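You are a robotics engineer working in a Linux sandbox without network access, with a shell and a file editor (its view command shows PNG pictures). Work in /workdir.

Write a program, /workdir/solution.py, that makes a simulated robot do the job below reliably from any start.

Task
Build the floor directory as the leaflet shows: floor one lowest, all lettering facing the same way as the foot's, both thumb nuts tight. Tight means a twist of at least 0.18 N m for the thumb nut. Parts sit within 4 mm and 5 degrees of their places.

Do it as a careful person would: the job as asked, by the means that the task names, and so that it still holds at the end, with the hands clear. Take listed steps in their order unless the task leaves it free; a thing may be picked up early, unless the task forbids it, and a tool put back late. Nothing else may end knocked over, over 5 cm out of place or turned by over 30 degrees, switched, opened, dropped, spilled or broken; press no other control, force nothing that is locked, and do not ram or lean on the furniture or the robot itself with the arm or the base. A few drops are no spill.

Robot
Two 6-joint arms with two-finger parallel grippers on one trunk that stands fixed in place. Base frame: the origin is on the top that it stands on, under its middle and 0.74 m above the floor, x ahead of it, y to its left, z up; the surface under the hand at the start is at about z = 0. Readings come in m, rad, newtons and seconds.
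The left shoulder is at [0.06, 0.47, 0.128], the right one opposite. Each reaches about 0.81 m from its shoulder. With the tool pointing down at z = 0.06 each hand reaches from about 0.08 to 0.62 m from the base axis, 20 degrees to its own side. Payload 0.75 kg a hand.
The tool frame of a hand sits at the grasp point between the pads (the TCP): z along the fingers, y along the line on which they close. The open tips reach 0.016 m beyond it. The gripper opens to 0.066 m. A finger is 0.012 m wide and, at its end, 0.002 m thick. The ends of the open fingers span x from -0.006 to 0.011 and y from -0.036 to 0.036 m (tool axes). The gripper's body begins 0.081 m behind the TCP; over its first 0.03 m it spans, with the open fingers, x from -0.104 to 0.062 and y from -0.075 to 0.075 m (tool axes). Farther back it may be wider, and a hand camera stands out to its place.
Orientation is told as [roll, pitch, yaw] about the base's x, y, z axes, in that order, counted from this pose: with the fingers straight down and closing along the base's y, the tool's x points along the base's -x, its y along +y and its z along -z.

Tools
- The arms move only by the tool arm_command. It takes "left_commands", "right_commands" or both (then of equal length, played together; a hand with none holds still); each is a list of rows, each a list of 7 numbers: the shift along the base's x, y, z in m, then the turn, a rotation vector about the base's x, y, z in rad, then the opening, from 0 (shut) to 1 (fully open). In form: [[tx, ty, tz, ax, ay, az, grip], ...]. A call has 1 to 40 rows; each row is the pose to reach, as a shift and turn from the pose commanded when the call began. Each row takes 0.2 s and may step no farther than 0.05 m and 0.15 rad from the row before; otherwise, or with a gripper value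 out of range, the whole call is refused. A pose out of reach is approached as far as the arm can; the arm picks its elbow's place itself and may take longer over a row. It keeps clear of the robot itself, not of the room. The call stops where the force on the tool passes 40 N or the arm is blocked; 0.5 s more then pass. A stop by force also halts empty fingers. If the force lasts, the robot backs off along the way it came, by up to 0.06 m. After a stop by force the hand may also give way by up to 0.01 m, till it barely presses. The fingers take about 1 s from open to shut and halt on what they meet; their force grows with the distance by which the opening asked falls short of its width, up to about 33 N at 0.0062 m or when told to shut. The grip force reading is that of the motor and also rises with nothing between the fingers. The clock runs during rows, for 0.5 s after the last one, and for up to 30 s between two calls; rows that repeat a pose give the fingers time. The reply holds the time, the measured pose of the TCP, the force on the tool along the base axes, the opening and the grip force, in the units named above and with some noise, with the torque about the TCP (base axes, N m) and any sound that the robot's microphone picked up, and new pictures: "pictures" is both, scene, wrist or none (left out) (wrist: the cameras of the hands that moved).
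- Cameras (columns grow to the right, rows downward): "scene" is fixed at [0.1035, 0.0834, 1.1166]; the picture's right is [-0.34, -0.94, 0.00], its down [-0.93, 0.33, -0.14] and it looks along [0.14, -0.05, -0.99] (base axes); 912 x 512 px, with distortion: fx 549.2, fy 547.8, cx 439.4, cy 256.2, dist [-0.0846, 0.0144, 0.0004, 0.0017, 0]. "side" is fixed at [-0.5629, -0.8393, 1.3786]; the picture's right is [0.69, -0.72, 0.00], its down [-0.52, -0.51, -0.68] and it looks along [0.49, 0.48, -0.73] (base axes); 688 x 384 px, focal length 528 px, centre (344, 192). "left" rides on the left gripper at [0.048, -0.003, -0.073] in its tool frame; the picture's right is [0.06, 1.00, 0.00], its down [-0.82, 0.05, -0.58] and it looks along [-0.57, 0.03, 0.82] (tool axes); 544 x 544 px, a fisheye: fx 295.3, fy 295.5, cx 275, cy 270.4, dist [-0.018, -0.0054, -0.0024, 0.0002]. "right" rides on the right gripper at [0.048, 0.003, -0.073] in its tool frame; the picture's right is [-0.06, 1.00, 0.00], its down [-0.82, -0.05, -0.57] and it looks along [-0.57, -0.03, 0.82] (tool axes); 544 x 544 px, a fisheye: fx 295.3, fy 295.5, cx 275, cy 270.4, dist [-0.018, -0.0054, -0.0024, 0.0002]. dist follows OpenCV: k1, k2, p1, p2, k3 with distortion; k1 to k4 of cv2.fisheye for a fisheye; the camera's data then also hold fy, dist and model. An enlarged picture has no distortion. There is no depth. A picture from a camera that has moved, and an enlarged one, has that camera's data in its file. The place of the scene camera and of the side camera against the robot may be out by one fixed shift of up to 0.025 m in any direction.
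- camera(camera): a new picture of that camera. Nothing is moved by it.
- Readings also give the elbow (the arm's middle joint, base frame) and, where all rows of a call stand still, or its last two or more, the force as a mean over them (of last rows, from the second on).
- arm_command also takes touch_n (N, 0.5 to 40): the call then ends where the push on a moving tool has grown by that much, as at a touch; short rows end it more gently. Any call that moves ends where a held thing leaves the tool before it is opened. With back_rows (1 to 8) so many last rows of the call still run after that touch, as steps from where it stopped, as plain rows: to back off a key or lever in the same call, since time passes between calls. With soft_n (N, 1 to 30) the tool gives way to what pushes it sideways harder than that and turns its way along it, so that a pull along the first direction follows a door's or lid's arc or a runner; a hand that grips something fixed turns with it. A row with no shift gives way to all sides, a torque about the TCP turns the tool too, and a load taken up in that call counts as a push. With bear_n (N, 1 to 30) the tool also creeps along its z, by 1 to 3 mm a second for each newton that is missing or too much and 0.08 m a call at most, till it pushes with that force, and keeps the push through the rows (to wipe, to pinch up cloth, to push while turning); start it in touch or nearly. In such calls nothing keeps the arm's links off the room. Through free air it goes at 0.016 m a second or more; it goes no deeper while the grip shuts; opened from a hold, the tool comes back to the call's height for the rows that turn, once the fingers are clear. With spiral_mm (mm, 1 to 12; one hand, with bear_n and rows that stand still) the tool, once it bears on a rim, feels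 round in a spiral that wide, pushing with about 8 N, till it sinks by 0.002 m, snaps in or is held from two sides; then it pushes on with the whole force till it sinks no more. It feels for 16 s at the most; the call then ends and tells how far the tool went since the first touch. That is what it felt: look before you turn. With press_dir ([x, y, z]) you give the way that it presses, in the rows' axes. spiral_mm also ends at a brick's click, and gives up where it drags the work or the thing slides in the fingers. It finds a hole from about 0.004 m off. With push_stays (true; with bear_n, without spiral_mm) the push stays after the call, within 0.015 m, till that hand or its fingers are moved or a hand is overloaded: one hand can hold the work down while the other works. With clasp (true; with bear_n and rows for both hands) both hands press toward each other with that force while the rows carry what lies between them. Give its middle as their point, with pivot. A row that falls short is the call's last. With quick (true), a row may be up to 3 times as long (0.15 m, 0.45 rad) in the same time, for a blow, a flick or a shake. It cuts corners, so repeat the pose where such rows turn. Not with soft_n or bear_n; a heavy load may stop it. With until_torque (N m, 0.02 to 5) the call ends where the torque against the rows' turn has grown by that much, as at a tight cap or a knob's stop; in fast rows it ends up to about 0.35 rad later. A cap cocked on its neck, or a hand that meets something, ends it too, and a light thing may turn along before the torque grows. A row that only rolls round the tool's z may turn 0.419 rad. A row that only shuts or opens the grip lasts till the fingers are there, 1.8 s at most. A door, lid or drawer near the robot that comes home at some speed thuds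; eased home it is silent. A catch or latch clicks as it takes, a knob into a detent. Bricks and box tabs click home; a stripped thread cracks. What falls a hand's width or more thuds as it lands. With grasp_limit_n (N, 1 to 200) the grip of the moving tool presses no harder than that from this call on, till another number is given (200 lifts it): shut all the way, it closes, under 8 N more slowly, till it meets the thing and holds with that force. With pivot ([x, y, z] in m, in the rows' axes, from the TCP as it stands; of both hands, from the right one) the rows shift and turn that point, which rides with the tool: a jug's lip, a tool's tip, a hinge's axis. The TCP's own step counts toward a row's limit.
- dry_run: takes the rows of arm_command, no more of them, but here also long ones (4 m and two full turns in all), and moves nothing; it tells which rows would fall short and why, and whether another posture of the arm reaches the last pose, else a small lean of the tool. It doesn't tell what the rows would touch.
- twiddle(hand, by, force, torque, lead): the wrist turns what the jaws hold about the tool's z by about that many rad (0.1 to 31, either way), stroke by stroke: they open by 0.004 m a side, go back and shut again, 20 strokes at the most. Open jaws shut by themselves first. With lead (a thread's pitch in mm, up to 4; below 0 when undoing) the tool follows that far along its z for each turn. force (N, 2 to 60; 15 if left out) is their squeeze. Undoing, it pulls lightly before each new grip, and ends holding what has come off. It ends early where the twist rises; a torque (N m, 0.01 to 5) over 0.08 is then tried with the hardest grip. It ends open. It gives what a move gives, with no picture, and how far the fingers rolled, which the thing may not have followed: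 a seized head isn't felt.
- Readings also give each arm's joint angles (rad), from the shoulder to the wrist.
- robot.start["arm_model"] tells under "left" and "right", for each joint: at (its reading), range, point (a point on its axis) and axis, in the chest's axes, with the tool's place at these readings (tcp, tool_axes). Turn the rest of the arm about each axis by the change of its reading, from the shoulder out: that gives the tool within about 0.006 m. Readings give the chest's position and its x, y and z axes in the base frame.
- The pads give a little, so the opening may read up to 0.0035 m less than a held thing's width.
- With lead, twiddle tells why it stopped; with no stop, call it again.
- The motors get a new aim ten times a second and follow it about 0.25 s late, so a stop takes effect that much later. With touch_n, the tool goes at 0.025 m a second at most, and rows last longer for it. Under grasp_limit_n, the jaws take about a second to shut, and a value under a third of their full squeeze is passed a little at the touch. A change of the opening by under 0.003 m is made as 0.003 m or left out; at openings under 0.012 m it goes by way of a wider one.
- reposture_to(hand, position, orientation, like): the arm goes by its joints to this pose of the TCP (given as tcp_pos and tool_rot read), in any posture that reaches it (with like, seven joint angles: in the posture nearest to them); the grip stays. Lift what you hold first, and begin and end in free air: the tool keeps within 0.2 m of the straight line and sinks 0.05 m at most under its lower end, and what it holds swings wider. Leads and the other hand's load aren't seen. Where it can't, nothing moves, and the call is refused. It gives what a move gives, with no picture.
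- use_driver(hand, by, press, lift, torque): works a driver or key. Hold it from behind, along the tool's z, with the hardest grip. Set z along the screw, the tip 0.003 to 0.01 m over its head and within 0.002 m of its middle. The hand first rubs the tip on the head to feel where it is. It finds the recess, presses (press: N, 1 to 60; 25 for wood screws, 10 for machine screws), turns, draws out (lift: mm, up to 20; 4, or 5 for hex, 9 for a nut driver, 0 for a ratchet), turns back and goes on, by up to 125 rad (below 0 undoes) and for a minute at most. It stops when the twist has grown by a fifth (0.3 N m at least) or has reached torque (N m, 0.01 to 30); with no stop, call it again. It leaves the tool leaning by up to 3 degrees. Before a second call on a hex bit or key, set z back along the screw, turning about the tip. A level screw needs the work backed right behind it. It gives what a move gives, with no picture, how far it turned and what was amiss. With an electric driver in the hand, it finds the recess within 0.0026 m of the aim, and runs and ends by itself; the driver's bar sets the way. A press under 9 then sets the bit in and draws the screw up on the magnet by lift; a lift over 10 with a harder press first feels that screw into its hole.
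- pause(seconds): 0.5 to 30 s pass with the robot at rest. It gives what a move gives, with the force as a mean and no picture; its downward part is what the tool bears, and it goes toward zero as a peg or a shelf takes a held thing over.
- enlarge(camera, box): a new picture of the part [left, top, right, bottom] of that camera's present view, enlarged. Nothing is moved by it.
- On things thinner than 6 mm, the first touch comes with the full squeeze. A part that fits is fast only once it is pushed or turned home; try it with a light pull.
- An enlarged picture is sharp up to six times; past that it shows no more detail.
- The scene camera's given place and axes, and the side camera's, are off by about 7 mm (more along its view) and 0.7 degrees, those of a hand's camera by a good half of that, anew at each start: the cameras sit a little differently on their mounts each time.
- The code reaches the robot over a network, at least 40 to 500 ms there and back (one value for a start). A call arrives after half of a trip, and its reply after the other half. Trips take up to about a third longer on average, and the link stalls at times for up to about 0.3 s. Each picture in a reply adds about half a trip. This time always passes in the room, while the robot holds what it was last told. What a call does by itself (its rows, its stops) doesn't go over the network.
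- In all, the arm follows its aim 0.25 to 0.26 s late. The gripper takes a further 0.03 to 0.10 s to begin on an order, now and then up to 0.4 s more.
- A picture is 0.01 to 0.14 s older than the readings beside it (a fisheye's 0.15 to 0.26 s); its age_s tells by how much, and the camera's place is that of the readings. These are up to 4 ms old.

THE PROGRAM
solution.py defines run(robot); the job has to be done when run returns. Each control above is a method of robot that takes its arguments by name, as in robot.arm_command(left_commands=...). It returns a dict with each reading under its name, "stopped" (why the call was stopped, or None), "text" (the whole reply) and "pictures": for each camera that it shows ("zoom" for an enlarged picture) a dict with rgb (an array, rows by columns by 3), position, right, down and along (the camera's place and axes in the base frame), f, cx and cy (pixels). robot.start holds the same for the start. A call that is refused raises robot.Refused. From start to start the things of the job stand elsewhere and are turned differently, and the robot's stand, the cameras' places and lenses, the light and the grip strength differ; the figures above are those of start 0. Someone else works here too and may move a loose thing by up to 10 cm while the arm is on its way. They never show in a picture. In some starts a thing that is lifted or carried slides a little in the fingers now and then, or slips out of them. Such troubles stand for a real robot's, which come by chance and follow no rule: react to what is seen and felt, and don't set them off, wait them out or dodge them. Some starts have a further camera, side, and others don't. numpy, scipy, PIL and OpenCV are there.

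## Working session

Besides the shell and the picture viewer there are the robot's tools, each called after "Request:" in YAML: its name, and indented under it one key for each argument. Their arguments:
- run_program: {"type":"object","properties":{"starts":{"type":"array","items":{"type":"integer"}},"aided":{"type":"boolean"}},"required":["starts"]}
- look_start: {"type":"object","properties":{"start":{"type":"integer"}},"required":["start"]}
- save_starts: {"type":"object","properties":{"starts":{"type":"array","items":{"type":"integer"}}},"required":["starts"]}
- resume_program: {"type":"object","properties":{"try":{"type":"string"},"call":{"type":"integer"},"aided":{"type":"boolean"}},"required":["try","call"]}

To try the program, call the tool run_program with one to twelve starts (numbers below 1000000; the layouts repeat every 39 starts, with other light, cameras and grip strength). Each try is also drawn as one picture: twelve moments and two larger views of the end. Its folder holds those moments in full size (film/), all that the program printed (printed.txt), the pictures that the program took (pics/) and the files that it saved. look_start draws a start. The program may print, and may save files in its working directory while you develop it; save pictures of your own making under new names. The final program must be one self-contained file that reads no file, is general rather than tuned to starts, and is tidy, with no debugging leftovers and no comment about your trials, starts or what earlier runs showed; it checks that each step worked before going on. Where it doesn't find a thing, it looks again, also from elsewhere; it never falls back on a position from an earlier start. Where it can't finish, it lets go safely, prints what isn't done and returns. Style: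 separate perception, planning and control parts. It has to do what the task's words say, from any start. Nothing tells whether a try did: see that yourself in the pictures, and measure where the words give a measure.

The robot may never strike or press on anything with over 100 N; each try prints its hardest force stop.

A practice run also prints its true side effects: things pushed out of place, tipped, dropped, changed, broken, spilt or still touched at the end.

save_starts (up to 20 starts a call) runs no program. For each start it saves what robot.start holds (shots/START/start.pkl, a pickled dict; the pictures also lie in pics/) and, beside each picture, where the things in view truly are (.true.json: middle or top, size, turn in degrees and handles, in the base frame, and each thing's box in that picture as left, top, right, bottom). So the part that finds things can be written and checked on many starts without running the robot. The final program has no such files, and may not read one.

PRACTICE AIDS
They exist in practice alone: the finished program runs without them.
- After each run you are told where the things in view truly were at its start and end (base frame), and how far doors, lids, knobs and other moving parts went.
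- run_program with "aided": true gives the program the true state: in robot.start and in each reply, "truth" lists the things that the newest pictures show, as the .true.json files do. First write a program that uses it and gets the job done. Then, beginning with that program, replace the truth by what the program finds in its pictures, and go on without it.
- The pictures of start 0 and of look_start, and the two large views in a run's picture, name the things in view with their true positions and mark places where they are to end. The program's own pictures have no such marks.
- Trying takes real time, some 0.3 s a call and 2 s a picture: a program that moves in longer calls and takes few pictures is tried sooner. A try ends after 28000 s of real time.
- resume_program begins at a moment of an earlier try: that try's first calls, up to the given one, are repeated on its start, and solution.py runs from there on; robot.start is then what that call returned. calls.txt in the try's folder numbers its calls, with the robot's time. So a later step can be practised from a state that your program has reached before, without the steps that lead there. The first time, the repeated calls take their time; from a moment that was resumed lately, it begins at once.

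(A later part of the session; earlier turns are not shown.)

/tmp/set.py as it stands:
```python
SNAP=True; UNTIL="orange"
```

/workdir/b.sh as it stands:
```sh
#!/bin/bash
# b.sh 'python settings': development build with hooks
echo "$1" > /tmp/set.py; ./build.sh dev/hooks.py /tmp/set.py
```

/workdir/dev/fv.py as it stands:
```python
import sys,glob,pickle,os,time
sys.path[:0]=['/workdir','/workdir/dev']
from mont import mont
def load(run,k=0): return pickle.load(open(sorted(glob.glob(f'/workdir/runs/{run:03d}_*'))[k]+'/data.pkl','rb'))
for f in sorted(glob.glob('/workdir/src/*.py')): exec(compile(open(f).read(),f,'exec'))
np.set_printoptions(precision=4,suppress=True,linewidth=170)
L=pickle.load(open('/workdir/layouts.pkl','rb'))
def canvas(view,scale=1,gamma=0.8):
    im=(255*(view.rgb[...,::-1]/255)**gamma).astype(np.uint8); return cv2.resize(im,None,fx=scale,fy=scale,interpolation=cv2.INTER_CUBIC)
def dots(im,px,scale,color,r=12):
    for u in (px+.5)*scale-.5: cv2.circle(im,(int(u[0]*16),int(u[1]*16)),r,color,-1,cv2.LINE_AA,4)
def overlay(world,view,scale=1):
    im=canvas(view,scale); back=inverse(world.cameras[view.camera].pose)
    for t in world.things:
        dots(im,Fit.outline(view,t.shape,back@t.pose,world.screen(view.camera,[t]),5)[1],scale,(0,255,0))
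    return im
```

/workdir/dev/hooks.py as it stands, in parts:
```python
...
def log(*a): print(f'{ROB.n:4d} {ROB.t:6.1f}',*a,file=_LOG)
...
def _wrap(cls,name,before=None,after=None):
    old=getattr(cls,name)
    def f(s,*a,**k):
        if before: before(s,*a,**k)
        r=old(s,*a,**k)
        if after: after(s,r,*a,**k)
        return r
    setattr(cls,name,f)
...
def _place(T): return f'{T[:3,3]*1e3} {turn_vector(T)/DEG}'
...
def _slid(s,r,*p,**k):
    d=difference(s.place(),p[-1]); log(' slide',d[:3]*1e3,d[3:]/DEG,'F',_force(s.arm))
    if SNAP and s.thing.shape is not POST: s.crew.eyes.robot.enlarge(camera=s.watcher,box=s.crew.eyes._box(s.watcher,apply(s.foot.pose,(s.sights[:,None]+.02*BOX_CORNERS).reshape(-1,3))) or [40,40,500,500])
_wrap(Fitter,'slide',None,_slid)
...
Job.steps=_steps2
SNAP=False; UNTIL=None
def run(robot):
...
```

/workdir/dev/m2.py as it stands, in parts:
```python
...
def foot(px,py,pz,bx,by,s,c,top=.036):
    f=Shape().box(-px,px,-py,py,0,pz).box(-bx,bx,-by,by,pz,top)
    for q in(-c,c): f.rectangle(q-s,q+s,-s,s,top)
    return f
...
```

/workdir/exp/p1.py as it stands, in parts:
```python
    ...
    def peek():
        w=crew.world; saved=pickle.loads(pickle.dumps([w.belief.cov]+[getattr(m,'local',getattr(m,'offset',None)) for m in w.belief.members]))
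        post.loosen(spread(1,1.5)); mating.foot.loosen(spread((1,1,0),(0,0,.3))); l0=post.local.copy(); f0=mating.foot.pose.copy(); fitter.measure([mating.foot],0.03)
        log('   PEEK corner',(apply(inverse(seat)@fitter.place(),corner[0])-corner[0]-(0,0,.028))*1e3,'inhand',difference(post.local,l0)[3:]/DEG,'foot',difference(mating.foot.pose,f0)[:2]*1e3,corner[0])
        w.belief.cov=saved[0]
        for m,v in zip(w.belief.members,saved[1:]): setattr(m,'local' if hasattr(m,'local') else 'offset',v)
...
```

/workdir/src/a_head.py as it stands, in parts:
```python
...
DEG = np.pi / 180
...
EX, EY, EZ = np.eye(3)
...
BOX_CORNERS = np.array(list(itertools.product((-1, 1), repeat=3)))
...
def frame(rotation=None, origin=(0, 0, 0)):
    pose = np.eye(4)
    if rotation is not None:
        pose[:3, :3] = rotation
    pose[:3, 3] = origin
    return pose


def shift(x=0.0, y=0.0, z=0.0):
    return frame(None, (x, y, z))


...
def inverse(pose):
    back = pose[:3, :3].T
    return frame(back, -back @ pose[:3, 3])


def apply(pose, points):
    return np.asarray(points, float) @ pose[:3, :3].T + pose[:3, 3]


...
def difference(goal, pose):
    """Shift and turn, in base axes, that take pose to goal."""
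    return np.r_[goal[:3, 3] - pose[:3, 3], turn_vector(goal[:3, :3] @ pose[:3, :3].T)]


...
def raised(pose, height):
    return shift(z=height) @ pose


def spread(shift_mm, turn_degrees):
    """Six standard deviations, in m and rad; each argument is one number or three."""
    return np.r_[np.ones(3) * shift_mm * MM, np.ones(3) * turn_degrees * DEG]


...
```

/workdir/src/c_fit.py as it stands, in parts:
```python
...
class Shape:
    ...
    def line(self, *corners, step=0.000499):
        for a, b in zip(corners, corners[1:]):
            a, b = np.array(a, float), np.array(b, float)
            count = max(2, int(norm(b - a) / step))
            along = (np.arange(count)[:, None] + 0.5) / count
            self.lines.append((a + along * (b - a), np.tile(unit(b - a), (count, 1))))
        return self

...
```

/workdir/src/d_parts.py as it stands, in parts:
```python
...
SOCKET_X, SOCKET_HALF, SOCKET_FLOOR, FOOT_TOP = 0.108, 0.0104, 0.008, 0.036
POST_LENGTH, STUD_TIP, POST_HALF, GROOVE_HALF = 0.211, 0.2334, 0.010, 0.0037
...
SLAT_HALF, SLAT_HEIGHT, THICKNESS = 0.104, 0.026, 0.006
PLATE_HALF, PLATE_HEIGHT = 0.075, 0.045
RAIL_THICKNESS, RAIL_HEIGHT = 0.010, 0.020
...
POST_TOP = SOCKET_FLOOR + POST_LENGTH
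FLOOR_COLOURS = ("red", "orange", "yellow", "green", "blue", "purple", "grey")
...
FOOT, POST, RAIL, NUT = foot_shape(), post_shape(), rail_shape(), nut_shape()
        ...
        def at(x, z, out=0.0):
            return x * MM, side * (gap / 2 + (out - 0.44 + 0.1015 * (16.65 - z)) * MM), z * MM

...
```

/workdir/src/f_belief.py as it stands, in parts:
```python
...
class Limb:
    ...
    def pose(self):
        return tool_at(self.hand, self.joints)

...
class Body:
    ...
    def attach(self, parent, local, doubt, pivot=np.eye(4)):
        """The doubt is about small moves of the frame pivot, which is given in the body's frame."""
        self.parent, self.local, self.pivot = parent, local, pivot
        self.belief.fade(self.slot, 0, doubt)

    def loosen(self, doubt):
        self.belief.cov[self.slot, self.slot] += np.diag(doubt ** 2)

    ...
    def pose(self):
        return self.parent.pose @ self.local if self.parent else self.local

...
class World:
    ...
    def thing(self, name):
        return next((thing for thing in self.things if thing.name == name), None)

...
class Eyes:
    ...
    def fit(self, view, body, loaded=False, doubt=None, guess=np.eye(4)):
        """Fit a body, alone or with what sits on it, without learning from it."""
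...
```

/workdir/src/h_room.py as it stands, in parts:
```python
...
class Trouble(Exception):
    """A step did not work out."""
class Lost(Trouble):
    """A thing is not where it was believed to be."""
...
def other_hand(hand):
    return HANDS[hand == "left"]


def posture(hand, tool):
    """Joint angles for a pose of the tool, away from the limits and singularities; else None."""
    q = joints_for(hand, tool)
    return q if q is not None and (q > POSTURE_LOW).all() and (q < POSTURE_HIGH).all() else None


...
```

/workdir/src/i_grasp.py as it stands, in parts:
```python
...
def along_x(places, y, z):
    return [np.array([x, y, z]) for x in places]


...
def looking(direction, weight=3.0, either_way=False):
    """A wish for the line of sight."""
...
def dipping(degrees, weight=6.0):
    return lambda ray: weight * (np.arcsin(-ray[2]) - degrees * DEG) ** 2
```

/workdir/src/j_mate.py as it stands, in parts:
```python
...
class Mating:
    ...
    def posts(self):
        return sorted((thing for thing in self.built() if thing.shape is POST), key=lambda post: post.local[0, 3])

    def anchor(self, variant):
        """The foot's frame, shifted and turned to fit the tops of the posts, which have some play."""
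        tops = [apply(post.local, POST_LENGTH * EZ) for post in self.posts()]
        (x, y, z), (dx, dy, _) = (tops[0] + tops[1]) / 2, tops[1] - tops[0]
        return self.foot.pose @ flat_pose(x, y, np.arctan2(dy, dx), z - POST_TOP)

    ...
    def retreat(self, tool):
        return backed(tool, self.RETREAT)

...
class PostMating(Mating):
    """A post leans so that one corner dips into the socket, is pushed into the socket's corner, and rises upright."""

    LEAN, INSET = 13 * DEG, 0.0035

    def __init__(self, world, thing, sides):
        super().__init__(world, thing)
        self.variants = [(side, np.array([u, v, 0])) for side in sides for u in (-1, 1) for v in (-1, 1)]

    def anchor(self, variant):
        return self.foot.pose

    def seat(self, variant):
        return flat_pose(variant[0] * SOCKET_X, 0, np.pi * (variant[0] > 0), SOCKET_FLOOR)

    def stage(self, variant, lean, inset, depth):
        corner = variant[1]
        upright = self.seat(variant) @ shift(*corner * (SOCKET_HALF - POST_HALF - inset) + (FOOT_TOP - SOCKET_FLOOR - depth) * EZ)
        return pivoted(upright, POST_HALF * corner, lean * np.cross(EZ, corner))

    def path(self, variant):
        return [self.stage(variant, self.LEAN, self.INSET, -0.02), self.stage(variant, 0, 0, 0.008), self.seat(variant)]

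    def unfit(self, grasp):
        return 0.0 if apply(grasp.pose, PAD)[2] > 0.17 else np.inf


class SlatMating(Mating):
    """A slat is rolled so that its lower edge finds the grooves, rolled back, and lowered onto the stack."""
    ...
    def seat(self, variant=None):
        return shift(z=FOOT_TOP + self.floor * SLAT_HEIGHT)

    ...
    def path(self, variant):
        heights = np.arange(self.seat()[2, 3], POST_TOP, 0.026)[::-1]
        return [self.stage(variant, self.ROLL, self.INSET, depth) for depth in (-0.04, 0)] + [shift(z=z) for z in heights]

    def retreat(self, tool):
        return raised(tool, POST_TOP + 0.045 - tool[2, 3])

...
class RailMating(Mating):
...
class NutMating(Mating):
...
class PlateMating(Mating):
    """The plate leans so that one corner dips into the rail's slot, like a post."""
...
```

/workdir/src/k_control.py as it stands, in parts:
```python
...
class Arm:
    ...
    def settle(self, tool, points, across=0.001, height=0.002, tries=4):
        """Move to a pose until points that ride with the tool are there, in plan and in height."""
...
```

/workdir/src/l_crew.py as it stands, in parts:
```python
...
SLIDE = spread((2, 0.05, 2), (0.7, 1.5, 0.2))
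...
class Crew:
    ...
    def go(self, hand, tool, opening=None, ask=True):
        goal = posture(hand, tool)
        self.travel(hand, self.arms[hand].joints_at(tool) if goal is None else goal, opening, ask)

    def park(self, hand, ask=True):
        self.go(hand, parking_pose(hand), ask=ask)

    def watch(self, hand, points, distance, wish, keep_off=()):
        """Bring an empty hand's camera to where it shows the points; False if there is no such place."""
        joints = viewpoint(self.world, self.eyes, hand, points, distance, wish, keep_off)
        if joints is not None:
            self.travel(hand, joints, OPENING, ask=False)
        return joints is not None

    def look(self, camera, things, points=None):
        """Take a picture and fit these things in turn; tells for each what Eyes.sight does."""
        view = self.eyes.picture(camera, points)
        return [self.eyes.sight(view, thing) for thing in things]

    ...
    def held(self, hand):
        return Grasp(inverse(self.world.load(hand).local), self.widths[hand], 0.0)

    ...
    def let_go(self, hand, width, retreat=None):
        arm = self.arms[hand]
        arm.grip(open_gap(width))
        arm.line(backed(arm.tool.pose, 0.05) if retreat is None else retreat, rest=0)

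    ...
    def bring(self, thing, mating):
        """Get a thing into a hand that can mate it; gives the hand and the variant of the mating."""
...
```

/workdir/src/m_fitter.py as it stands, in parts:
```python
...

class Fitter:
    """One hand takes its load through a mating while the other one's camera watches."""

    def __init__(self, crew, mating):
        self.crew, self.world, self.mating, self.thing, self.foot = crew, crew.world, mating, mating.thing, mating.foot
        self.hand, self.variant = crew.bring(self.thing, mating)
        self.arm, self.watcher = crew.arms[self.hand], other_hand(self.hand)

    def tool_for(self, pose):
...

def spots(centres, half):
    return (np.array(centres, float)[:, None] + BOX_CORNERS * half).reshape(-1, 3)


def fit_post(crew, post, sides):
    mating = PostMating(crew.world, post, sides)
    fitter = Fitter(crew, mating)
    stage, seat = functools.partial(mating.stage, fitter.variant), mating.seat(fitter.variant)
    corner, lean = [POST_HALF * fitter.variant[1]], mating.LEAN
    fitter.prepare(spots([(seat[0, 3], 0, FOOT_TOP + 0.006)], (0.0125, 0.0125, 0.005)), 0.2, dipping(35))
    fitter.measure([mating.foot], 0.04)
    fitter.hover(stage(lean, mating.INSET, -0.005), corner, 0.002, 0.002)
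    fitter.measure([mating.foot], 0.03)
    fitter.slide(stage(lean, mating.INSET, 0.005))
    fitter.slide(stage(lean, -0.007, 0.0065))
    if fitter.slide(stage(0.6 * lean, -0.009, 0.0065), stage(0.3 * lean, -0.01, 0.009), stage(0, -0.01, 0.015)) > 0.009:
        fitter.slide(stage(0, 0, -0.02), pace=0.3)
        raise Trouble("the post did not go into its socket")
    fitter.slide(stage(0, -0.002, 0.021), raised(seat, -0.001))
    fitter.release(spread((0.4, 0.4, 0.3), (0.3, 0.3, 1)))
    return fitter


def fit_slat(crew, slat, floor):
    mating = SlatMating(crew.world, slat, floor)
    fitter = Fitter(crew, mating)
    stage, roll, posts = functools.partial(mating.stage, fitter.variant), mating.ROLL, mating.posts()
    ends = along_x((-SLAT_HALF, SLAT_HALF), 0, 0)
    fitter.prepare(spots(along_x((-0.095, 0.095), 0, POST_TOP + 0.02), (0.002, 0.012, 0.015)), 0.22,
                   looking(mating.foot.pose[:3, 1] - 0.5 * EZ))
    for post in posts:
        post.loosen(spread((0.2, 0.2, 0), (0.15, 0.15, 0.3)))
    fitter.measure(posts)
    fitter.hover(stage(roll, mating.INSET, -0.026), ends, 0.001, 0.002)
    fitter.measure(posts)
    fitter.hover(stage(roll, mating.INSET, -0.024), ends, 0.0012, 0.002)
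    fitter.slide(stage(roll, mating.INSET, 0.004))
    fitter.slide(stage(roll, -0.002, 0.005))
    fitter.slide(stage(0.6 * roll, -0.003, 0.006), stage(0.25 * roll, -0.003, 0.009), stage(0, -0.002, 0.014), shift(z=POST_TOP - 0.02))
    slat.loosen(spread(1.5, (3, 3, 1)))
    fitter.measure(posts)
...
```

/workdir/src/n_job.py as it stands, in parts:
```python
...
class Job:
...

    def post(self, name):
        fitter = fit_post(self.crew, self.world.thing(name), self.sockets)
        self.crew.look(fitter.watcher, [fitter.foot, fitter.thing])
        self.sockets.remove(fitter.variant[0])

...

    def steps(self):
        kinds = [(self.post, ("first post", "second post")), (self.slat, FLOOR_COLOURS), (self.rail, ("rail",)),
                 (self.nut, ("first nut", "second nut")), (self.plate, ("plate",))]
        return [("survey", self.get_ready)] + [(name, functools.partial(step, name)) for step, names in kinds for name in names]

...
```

View /workdir/v/a.png

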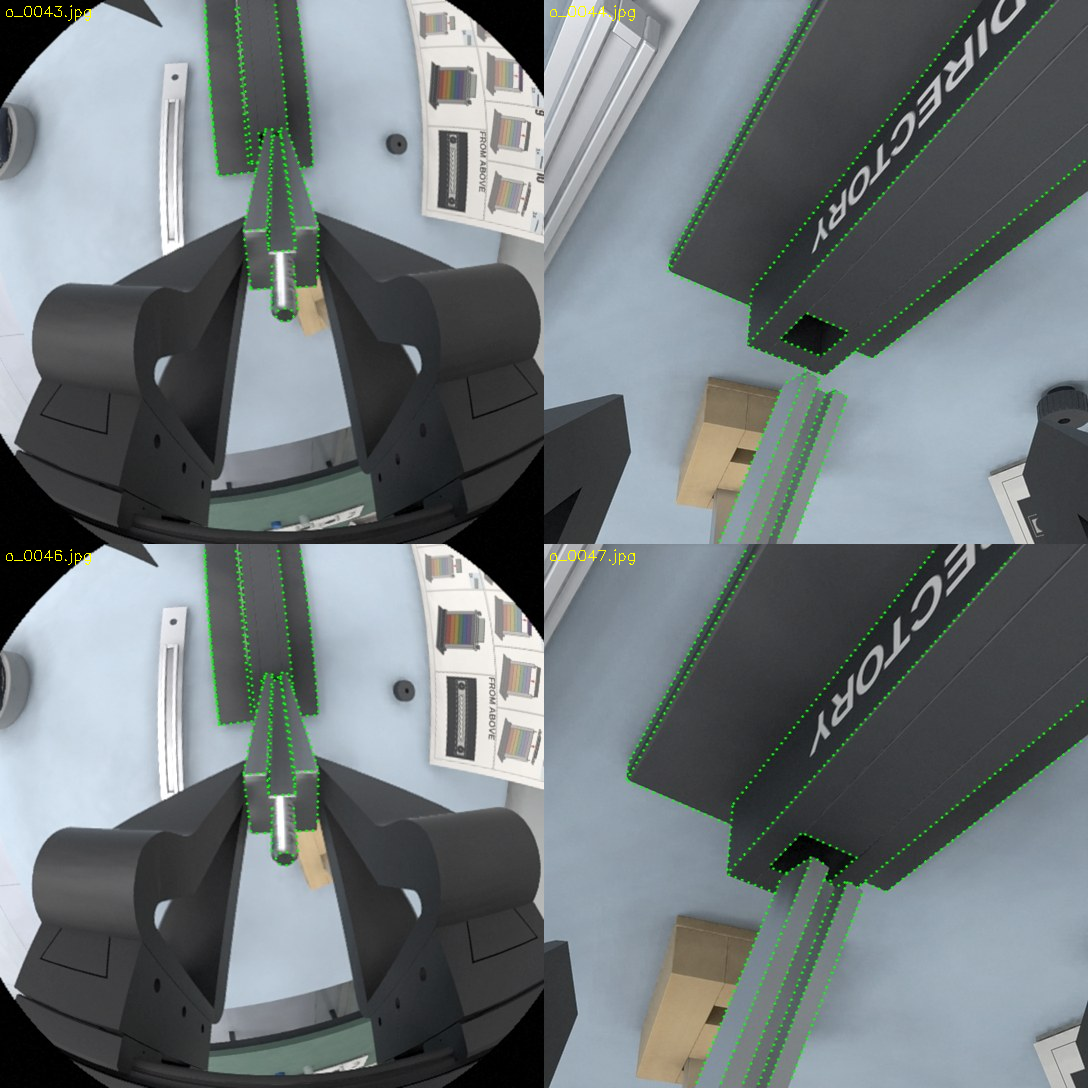

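```bash
cd /workdir && cat exp/p1.py; ls exp dev; cat dev/p1.py dev/lay.py; grep -h "slide\|PEEK\|peek" runs/011_start0*/log.txt | cut -c1-220 | head -40; nproc
```

```text
def fit_post(crew, post, sides):
    mating = PostMating(crew.world, post, sides)
    fitter = Fitter(crew, mating)
    stage, seat = functools.partial(mating.stage, fitter.variant), mating.seat(fitter.variant)
    mouth = apply(seat, (BOX_CORNERS * (0.0125, 0.0125, 0.005)) + (0, 0, FOOT_TOP - SOCKET_FLOOR + 0.006))
    corner, lean = [POST_HALF * fitter.variant[1]], mating.LEAN
    fitter.prepare(mouth, 0.2, dipping(35))
    fitter.measure([mating.foot], 0.04)
    fitter.hover(stage(lean, mating.INSET, -0.005), corner, 0.002, 0.002)
    fitter.measure([mating.foot], 0.03)
    def peek():
        w=crew.world; saved=pickle.loads(pickle.dumps([w.belief.cov]+[getattr(m,'local',getattr(m,'offset',None)) for m in w.belief.members]))
        post.loosen(spread(1,1.5)); mating.foot.loosen(spread((1,1,0),(0,0,.3))); l0=post.local.copy(); f0=mating.foot.pose.copy(); fitter.measure([mating.foot],0.03)
        log('   PEEK corner',(apply(inverse(seat)@fitter.place(),corner[0])-corner[0]-(0,0,.028))*1e3,'inhand',difference(post.local,l0)[3:]/DEG,'foot',difference(mating.foot.pose,f0)[:2]*1e3,corner[0])
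        w.belief.cov=saved[0]
        for m,v in zip(w.belief.members,saved[1:]): setattr(m,'local' if hasattr(m,'local') else 'offset',v)
    fitter.slide(stage(lean, mating.INSET, 0.005)); peek()
    fitter.slide(stage(lean, -0.007, 0.0065)); peek()
    fitter.slide(stage(.6*lean, -0.008, 0.0065)); peek()
    fitter.slide(stage(.3*lean, -0.009, 0.009)); peek()
    held_up=fitter.slide(stage(0, -0.009, 0.014)); peek()
    if held_up > 0.007:
        raise Trouble("the post did not go into its socket")
    fitter.slide(stage(0, -0.001, 0.02), seat); peek()
    fitter.release(spread((0.4, 0.4, 0.3), (0.3, 0.3, 1)))
    return fitter
dev:
base.py
dims.py
f1.py
f2.py
f3.py
f4.py
f5.py
fv.py
hooks.py
lay.py
m1.py
m2.py
m3.py
m4.py
m5.py
m6.py
m7.py
m8.py
p1.py
plot.py
r1.py
r2.py
r3.py
r4.py
s1.py
s2.py
s3.py
s4.py
view.py

exp:
e1.py
e2.py
e3.py
e4.py
e5.py
p1.py
from lay import *
z=np.zeros(6)
for s in map(int,sys.argv[1:]):
    w,eyes=make(s); foot=w.thing('foot'); out=f'{s} foot{foot.pose[:2,3]}'; t0=time.time()
    def do(thing,m):
        global out
        T=Transfer(w,thing,m)
        try: hand,g=T.pick()
        except Trouble as e: out+=f' {thing.name}:NOPICK({min(v.min() for v in T.final.values()):.0f})'; thing.attach(foot,m.seat(m.variants[0]),z); return m.variants[0]
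        c,v=m.options(hand,[g])[0]; out+=f' {thing.name[:3]}:{hand[0]}{gs(g)}'
        if c==np.inf:
            thing.attach(w.tools[hand],inverse(g.pose),z)
            if thing.shape is NUT:
                P=T.relay(hand,g)
                if P is None: out+='NORELAY'
                else: thing.attach(None,P,z); out+=f'>{P[:2,3]}'; hand,g=T.pick(); out+=f'{hand[0]}{gs(g)}'
            else:
                H=T.handover(hand,g)
                if H is None: out+='NOHANDOVER'
                else: hand=other_hand(hand); out+=f'>{gs(H[0])}{crowding([g],[H[0]])[0,0]:.0f}@{H[1][:3,3].round(2)}'; g=H[0]
            c,v=m.options(hand,[g])[0]
        out+=f'={c:.0f}'; thing.attach(foot,m.seat(v),z); return v
    sides=[-1,1]
    for n in ('first post','second post'): sides.remove(do(w.thing(n),PostMating(w,w.thing(n),sides))[0])
    for k,n in enumerate(FLOOR_COLOURS):
        m=SlatMating(w,w.thing(n),k)
        if k in (0,4): do(w.thing(n),m)
        else: w.thing(n).attach(foot,m.seat(),z)
    do(w.thing('rail'),RailMating(w,w.thing('rail'))); sides=[-1,1]
    for n in ('first nut','second nut'):
        if w.thing(n): sides.remove(do(w.thing(n),NutMating(w,w.thing(n),sides))[0])
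    do(w.thing('plate'),PlateMating(w,w.thing('plate')))
    print(out,round(time.time()-t0))
from fv import *
import json
def truth(s):
    T={}
    for f in glob.glob(f'/workdir/shots/{s}/pics/*true.json'):
        j=json.load(open(f)); j=j if isinstance(j,list) else j.get('things',[])
        for x in j: T[(x['name'],tuple(x['centre']))]=x
    for x in L[s]: T[(x['name'],tuple(x['centre']))]=x
    return list(T.values())
class Fake:
    def __init__(s,st): s.start=st
def make(s):
    st=pickle.load(open(f'/workdir/shots/{s}/start.pkl','rb')); w=World(st); X=truth(s); by=lambda n:[x for x in X if x['name']==n]
    P=lambda x,z=0:flat_pose(*x['centre'][:2],x['yaw']*DEG,z); z=np.zeros(6)
    f=by('sign foot'); w.add('foot',FOOT,None,P(f[0]) if f else flat_pose(.33,-.07,-np.pi/2),z)
    pl=by('welcome plate')[0]; rack=w.add('rack',RACK,None,P(pl)@shift(y=-.105),z)
    for n,y in zip(('blue','orange','green','grey','red','purple','yellow','plate'),RACK_SLOTS): w.add(n,PLATE if n=='plate' else SLAT,rack,shift(0,y,RACK_FLOOR),z)
    a,b=by('grooved post'); c=(np.array(a['centre'])+b['centre'])/2; d=np.array(a['centre'])-b['centre']
    h=w.add('holder',HOLDER,None,flat_pose(*c[:2],np.arctan2(d[1],d[0])),z)
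    for n,x in (('first post',a),('second post',b)): w.add(n,POST,h,inverse(h.pose)@P(x,HOLDER_FLOOR),z)
    w.add('rail',RAIL,None,P(by('top rail')[0]),z)
    for n,x in zip(('first nut','second nut'),by('thumb nut')): w.add(n,NUT,None,P(x),z)
    l=by('leaflet'); w.add('leaflet',LEAFLET,None,P(l[0]) if l else flat_pose(.66,0,-np.pi/2),z)
    for h in HANDS: w.limbs[h].read=posture(h,parking_pose(h))
    return w,Eyes(Fake(st),w)
def gs(g):
    p=apply(g.pose,PAD); return f"[{p[0]*1e3:.0f} t{np.degrees(np.arcsin(g.pose[0,2] if abs(g.pose[0,1])<.5 else g.pose[1,2])):.0f} x{g.pose[0,0]:+.0f}]"
  49  105.8  slide [-0.8 -0.8  1.1] [-0.1  0.1 -0.4] F [5.8 8.3 3. ]
  51  105.8    PEEK corner [ 4.2 -2.4 -3.4] inhand [ 0.  -0.   0.1] foot [ 0.  -0.2] [-0.  0.  0.]
  52  109.6  slide [0.4 4.5 2. ] [ 0.3  0.1 -0.5] F [8.7 9.4 2.8]
  54  109.6    PEEK corner [-0.9 -0.7 -2.2] inhand [-1.2  2.   0.3] foot [ 0.  -0.1] [-0.  0.  0.]
  55  114.3  slide [0.2 4.7 1.6] [ 0.7  0.1 -0. ] F [-3.6 -8.9 -6.3]
  57  114.3    PEEK corner [-0.4 -0.6 -3.7] inhand [-1.2  2.2  0.3] foot [ 0.  -0.1] [-0.  0.  0.]
  58  118.7  slide [-0.3  4.8  1.3] [0.8 0.3 0. ] F [-4.  -8.  -6.4]
  60  118.7    PEEK corner [-0.8 -0.9 -7. ] inhand [-1.4  2.3  0.2] foot [ 0.1 -0. ] [-0.  0.  0.]
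  61  123.3  slide [-0.1  4.8  1.5] [0.6 0.2 0. ] F [ -6.7 -11.6  -6.3]
  63  123.3    PEEK corner [ -0.8  -0.6 -13.1] inhand [-1.5  2.3  0.2] foot [0.1 0.1] [-0.  0.  0.]
  64  127.4  slide [0.1 0.4 1.4] [ 0.1 -0.1 -0. ] F [ 6.6  9.1 17. ]
  66  127.4    PEEK corner [ -0.4  -0.3 -26.6] inhand [ 0.2 -0.3  0. ] foot [0.3 0.1] [-0.  0.  0.]
  91  180.9  slide [-2.8  3.9  2.2] [ 0.4  0.5 -0.1] F [1.4 0.7 5. ]
  93  180.9    PEEK corner [-6.6  6.5 -3.1] inhand [-0.3 -0.  -0.3] foot [-0.2 -1.1] [ 0. -0.  0.]
  94  184.7  slide [-0.   5.6  1.5] [ 0.7  0.2 -0.1] F [ 7.8 12.  -0.5]
  96  184.7    PEEK corner [-1.6  0.8 -2.8] inhand [ 0.4 -2.7 -0.8] foot [-0.2 -1.1] [ 0. -0.  0.]
  97  189.6  slide [1.3 4.8 1.5] [ 0.6 -0.1  0. ] F [ -5.6 -10.8  -5.2]
  99  189.6    PEEK corner [-1.2  0.5 -3.6] inhand [ 0.8 -2.9 -1.1] foot [-0.2 -1.4] [ 0. -0.  0.]
 100  194.1  slide [-0.1  5.5  1. ] [0.7 0.2 0.2] F [ -7.3 -13.3  -4.1]
 102  194.1    PEEK corner [-1.1  0.4 -6.7] inhand [ 1.  -2.9 -1. ] foot [-0.2 -1.2] [ 0. -0.  0.]
 103  198.6  slide [-0.6  5.1  3.4] [0.9 0.5 0.5] F [ -8.1 -16.4  -4.6]
 105  198.6    PEEK corner [ -1.    0.  -10.4] inhand [ 1.4 -2.9 -0.6] foot [ 0.  -0.9] [ 0. -0.  0.]
 106  202.7  slide [-3.7 -0.2  1.1] [-0.1  0.7 -0.3] F [5.3 7.9 9.2]
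 108  202.7    PEEK corner [ -1.7   0.3 -26.4] inhand [ 0.5  0.5 -0. ] foot [ 0.  -0.9] [ 0. -0.  0.]
2
```

```bash
cd /workdir && python3 - <<'E'
import re
s=open('src/m_fitter.py').read()
head=s[:s.index('class Fitter:')]
open('src/m_fitter.py','w').write(head+'''def spots(centres, half):
    return (np.array(centres, float)[:, None] + BOX_CORNERS * half).reshape(-1, 3)


class Fitter:
    """One hand takes its load through a mating while the other one's camera watches. Each kind of mating tells
    what there is to watch (outlook), what the load is aimed at (targets), and makes attempts to get it in."""

    def __init__(self, crew, mating):
        self.crew, self.world, self.mating, self.thing, self.foot = crew, crew.world, mating, mating.thing, mating.foot
        self.hand, self.variant = crew.bring(self.thing, mating)
        self.arm, self.watcher = crew.arms[self.hand], other_hand(self.hand)
        self.start, self.seat = mating.path(self.variant)[0], mating.seat(self.variant)
        self.sights, self.distance, self.wish = self.outlook()

    def work(self):
        self.crew.go(self.hand, self.tool_for(self.start))
        self.post_watcher()
        for _ in range(6):
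            self.thing.loosen(SLIDE)
            self.measure()
            if self.attempt():
                return self.release()
            self.withdraw()
        raise Trouble(f"the {self.thing.name} does not go into its place")

    def tool_for(self, pose):
        return self.mating.anchor(self.variant) @ pose @ inverse(self.thing.local)

    def place(self):
        """The load's pose in the foot's frame."""
        return inverse(self.mating.anchor(self.variant)) @ self.thing.pose

    def post_watcher(self):
        tools = self.mating.tools(self.variant, self.crew.held(self.hand))
        keep_off = [q for q in (posture(self.hand, tool) for tool in tools) if q is not None]
        if not self.crew.watch(self.watcher, apply(self.foot.pose, self.sights), self.distance, self.wish, keep_off):
            self.crew.park(self.watcher, ask=False)
            self.watcher = "scene"

    def measure(self):
        """Both cameras find the load and what it is aimed at."""
        box = apply(self.foot.pose, spots(self.sights, 0.03))
        found = [self.crew.look(camera, self.targets() + [self.thing], points)[-1]
                 for camera, points in ((self.hand, None), (self.watcher, box))]
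        if True not in found:
            raise Lost(self.thing)

    def hover(self, pose, points, across=0.001, height=0.002):
        """Come to rest in free air with these points of the load in their places."""
        return self.arm.settle(self.tool_for(pose), apply(self.thing.local, points), across, height)

    def slide(self, *poses, pace=0.12):
        """Move in touch with the work; gives by how much the load stays above the last pose."""
        self.arm.line(*[self.tool_for(pose) for pose in poses], pace=pace, free=False, rest=1)
        return self.place()[2, 3] - poses[-1][2, 3]

    def press(self, pose):
        """Slide to a pose, and aim lower if the arm's friction keeps the load above it."""
        high = self.slide(pose)
        if high > 0.0015:
            self.slide(raised(pose, -min(high, 0.004)))
        return self.place()[2, 3] - pose[2, 3]

    def off(self, pose, points):
        """Look, after a touch that may have turned the load in the fingers, how far its points lie from a pose's."""
        self.thing.loosen(spread(1.2, (2, 3, 1)))
        self.measure()
        return apply(self.place(), points) - apply(pose, points)

    def withdraw(self):
        self.slide(raised(self.place(), max(self.start[2, 3] - self.place()[2, 3], 0.002)), pace=0.25)
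        self.thing.loosen(spread(1.2, (2, 3, 1)))
        self.arm.line(self.tool_for(self.start))

    def release(self):
        self.thing.attach(self.foot, inverse(self.foot.pose) @ self.mating.anchor(self.variant) @ self.seat, self.PLAY)
        self.crew.let_go(self.hand, self.crew.widths[self.hand], self.mating.retreat(self.arm.tool.pose))


class PostFitter(Fitter):
    PLAY = spread((0.4, 0.4, 0.3), (0.3, 0.3, 1))

    def outlook(self):
        return spots([(self.seat[0, 3], 0, FOOT_TOP + 0.006)], (0.0125, 0.0125, 0.005)), 0.2, dipping(35)

    def targets(self):
        return [self.foot]

    def attempt(self):
        stage, lean, inset = functools.partial(self.mating.stage, self.variant), self.mating.LEAN, self.mating.INSET
        corner = [POST_HALF * self.variant[1]]
        self.hover(stage(lean, inset, -0.005), corner, 0.002)
        self.measure()
        self.hover(stage(lean, inset, 0.0015), corner, 0.0025, 0.001)
        self.press(stage(lean, 0.001, 0.004))
        self.press(stage(lean, -0.006, 0.0075))
        for share, depth in ((0.7, 0.009), (0.35, 0.012), (0, 0.016)):
            if self.press(stage(share * lean, -0.008, depth)) > 0.006:
                return False
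        self.slide(stage(0, -0.002, 0.021))
        return self.press(raised(self.seat, -0.001)) < 0.004


class SlatFitter(Fitter):
    PLAY = spread((0.8, 0.5, 0.5), (1, 0.2, 0.2))

    def outlook(self):
        sights = spots(along_x((-0.095, 0.095), 0, POST_TOP + 0.02), (0.002, 0.012, 0.015))
        return sights, 0.22, looking(self.foot.pose[:3, 1] - 0.5 * EZ)

    def targets(self):
        return self.mating.posts()

    def attempt(self):
        stage, roll, inset = functools.partial(self.mating.stage, self.variant), self.mating.ROLL, self.mating.INSET
        ends, entered = along_x((-SLAT_HALF, SLAT_HALF), 0, 0), shift(z=POST_TOP - 0.014)
        self.hover(stage(roll, inset, -0.026), ends)
        self.measure()
        self.hover(stage(roll, inset, -0.003), ends, 0.0008)
        self.press(stage(roll, inset, 0.003))
        self.press(stage(roll, -0.002, 0.0045))
        self.slide(stage(0.6 * roll, -0.003, 0.007))
        self.slide(stage(0.25 * roll, -0.003, 0.01), entered)
        if (np.abs(self.off(entered, ends)) > (0.005, 0.004, 0.007)).any():
            return False
        self.slide(raised(self.seat, 0.004), pace=0.3)
        return self.press(raised(self.seat, -0.001)) < 0.005


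class RailFitter(Fitter):
    PLAY = spread((0.8, 0.8, 0.3), (0.5, 0.2, 0.3))

    def outlook(self):
        sights = spots(along_x((-SOCKET_X, SOCKET_X), 0, POST_TOP + 0.015), (0.012, 0.012, 0.01))
        return sights, 0.22, looking(self.foot.pose[:3, 1] - 0.4 * EZ)

    def targets(self):
        return self.mating.posts()

    def attempt(self):
        holes, entered = along_x((-SOCKET_X, SOCKET_X), 0, 0), raised(self.seat, 0.011)
        self.hover(raised(self.seat, 0.03), holes)
        self.measure()
        self.hover(raised(self.seat, 0.024), holes, 0.0008, 0.0012)
        self.press(entered)
        if (np.abs(self.off(entered, holes)) > (0.004, 0.004, 0.006)).any():
            return False
        return self.press(raised(self.seat, -0.001)) < 0.004


class NutFitter(Fitter):
    PLAY = spread((0.5, 0.5, 0.5), (0.5, 0.5, 30))

    def outlook(self):
        return spots([self.seat[:3, 3] + 0.018 * EZ], (0.006, 0.006, 0.012)), 0.15, dipping(15)

    def targets(self):
        return [self.world.thing("rail"), self.mating.post(self.variant)]

    def attempt(self):
        tip, mouth = STUD_TIP - POST_LENGTH - RAIL_THICKNESS, [np.zeros(3)]
        self.hover(raised(self.seat, tip + 0.006), mouth)
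        self.measure()
        self.hover(raised(self.seat, tip + 0.002), mouth, 0.0006, 0.0015)
        self.slide(raised(self.seat, tip - 0.004))
        return True


class PlateFitter(Fitter):
    PLAY = spread((0.8, 0.8, 0.3), (4, 0.2, 0.3))

    def outlook(self):
        sights = spots(along_x((-0.07, 0.07), 0, POST_TOP + 0.03), (0.002, 0.006, 0.008))
        return sights, 0.2, looking(self.foot.pose[:3, 1] - 0.7 * EZ)

    def targets(self):
        return [self.world.thing("rail")]

    def attempt(self):
        stage, ends = functools.partial(self.mating.stage, self.variant), along_x((-PLATE_HALF, PLATE_HALF), 0, 0)
        self.hover(stage(1, 0.0035, -0.005), ends, 0.0015)
        self.measure()
        self.press(stage(1, 0.0035, 0.004))
        self.press(stage(1, -0.002, 0.005))
        self.slide(stage(0.5, -0.002, 0.006), stage(0, -0.001, 0.009))
        self.press(raised(self.seat, -0.001))
        return (np.abs(self.off(self.seat, ends)) < (0.003, 0.003, 0.004)).all()


''')
s=open('src/j_mate.py').read()
s=s.replace("LEAN, INSET = 13 * DEG, 0.0035","LEAN, INSET = 13 * DEG, 0.005")
open('src/j_mate.py','w').write(s)
s=open('src/n_job.py').read()
a=s.index("    def post(self, name):"); b=s.index("    def steps(self):")
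s=s[:a]+'''    def fit(self, kind, mating):
        fitter = kind(self.crew, mating)
        fitter.work()
        self.crew.look(fitter.watcher, [fitter.foot, fitter.thing])
        return fitter.variant

    def post(self, name):
        self.sockets.remove(self.fit(PostFitter, PostMating(self.world, self.world.thing(name), self.sockets))[0])

    def slat(self, name):
        self.fit(SlatFitter, SlatMating(self.world, self.world.thing(name), FLOOR_COLOURS.index(name)))

    def rail(self, name):
        self.fit(RailFitter, RailMating(self.world, self.world.thing(name)))

    def nut(self, name):
        self.studs.remove(self.fit(NutFitter, NutMating(self.world, self.world.thing(name), self.studs))[0])

    def plate(self, name):
        self.fit(PlateFitter, PlateMating(self.world, self.world.thing(name)))

'''+s[b:]
open('src/n_job.py','w').write(s)
s=open('dev/hooks.py').read()
s=s.replace("    if SNAP and s.thing.shape is not POST:","    if PEEK: peek(s)\n    if SNAP and s.thing.shape is not POST:")
s=s.replace("SNAP=False; UNTIL=None","""def peek(s):
    global log
    w=s.world; saved=pickle.loads(pickle.dumps([w.belief.cov]+[getattr(m,'local',getattr(m,'offset',None)) for m in w.belief.members])); L=log; log=lambda *a:None
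    s.thing.loosen(spread(1,1.5)); l0=s.thing.local.copy(); s.crew.look(s.watcher,s.targets()+[s.thing],apply(s.foot.pose,spots(s.sights,.03))); log=L
    if s.thing.shape is POST: c=POST_HALF*s.variant[1]; d=(apply(inverse(s.seat)@s.place(),c)-c-(0,0,.028))*1e3*(*-s.variant[1][:2],1)
    else: d=_place(s.place())
    log('   PEEK',d,'inhand',difference(s.thing.local,l0)[3:]/DEG)
    w.belief.cov=saved[0]
    for m,v in zip(w.belief.members,saved[1:]): setattr(m,'local' if hasattr(m,'local') else 'offset',v)
_wrap(Fitter,'withdraw',lambda s:(log('WITHDRAW'),print('retry',s.thing.name,end='; ')))
SNAP=False; UNTIL=None; PEEK=False""")
open('dev/hooks.py','w').write(s)
E
./b.sh 'PEEK=True; UNTIL="second post"'
```

```text
(no output)
```

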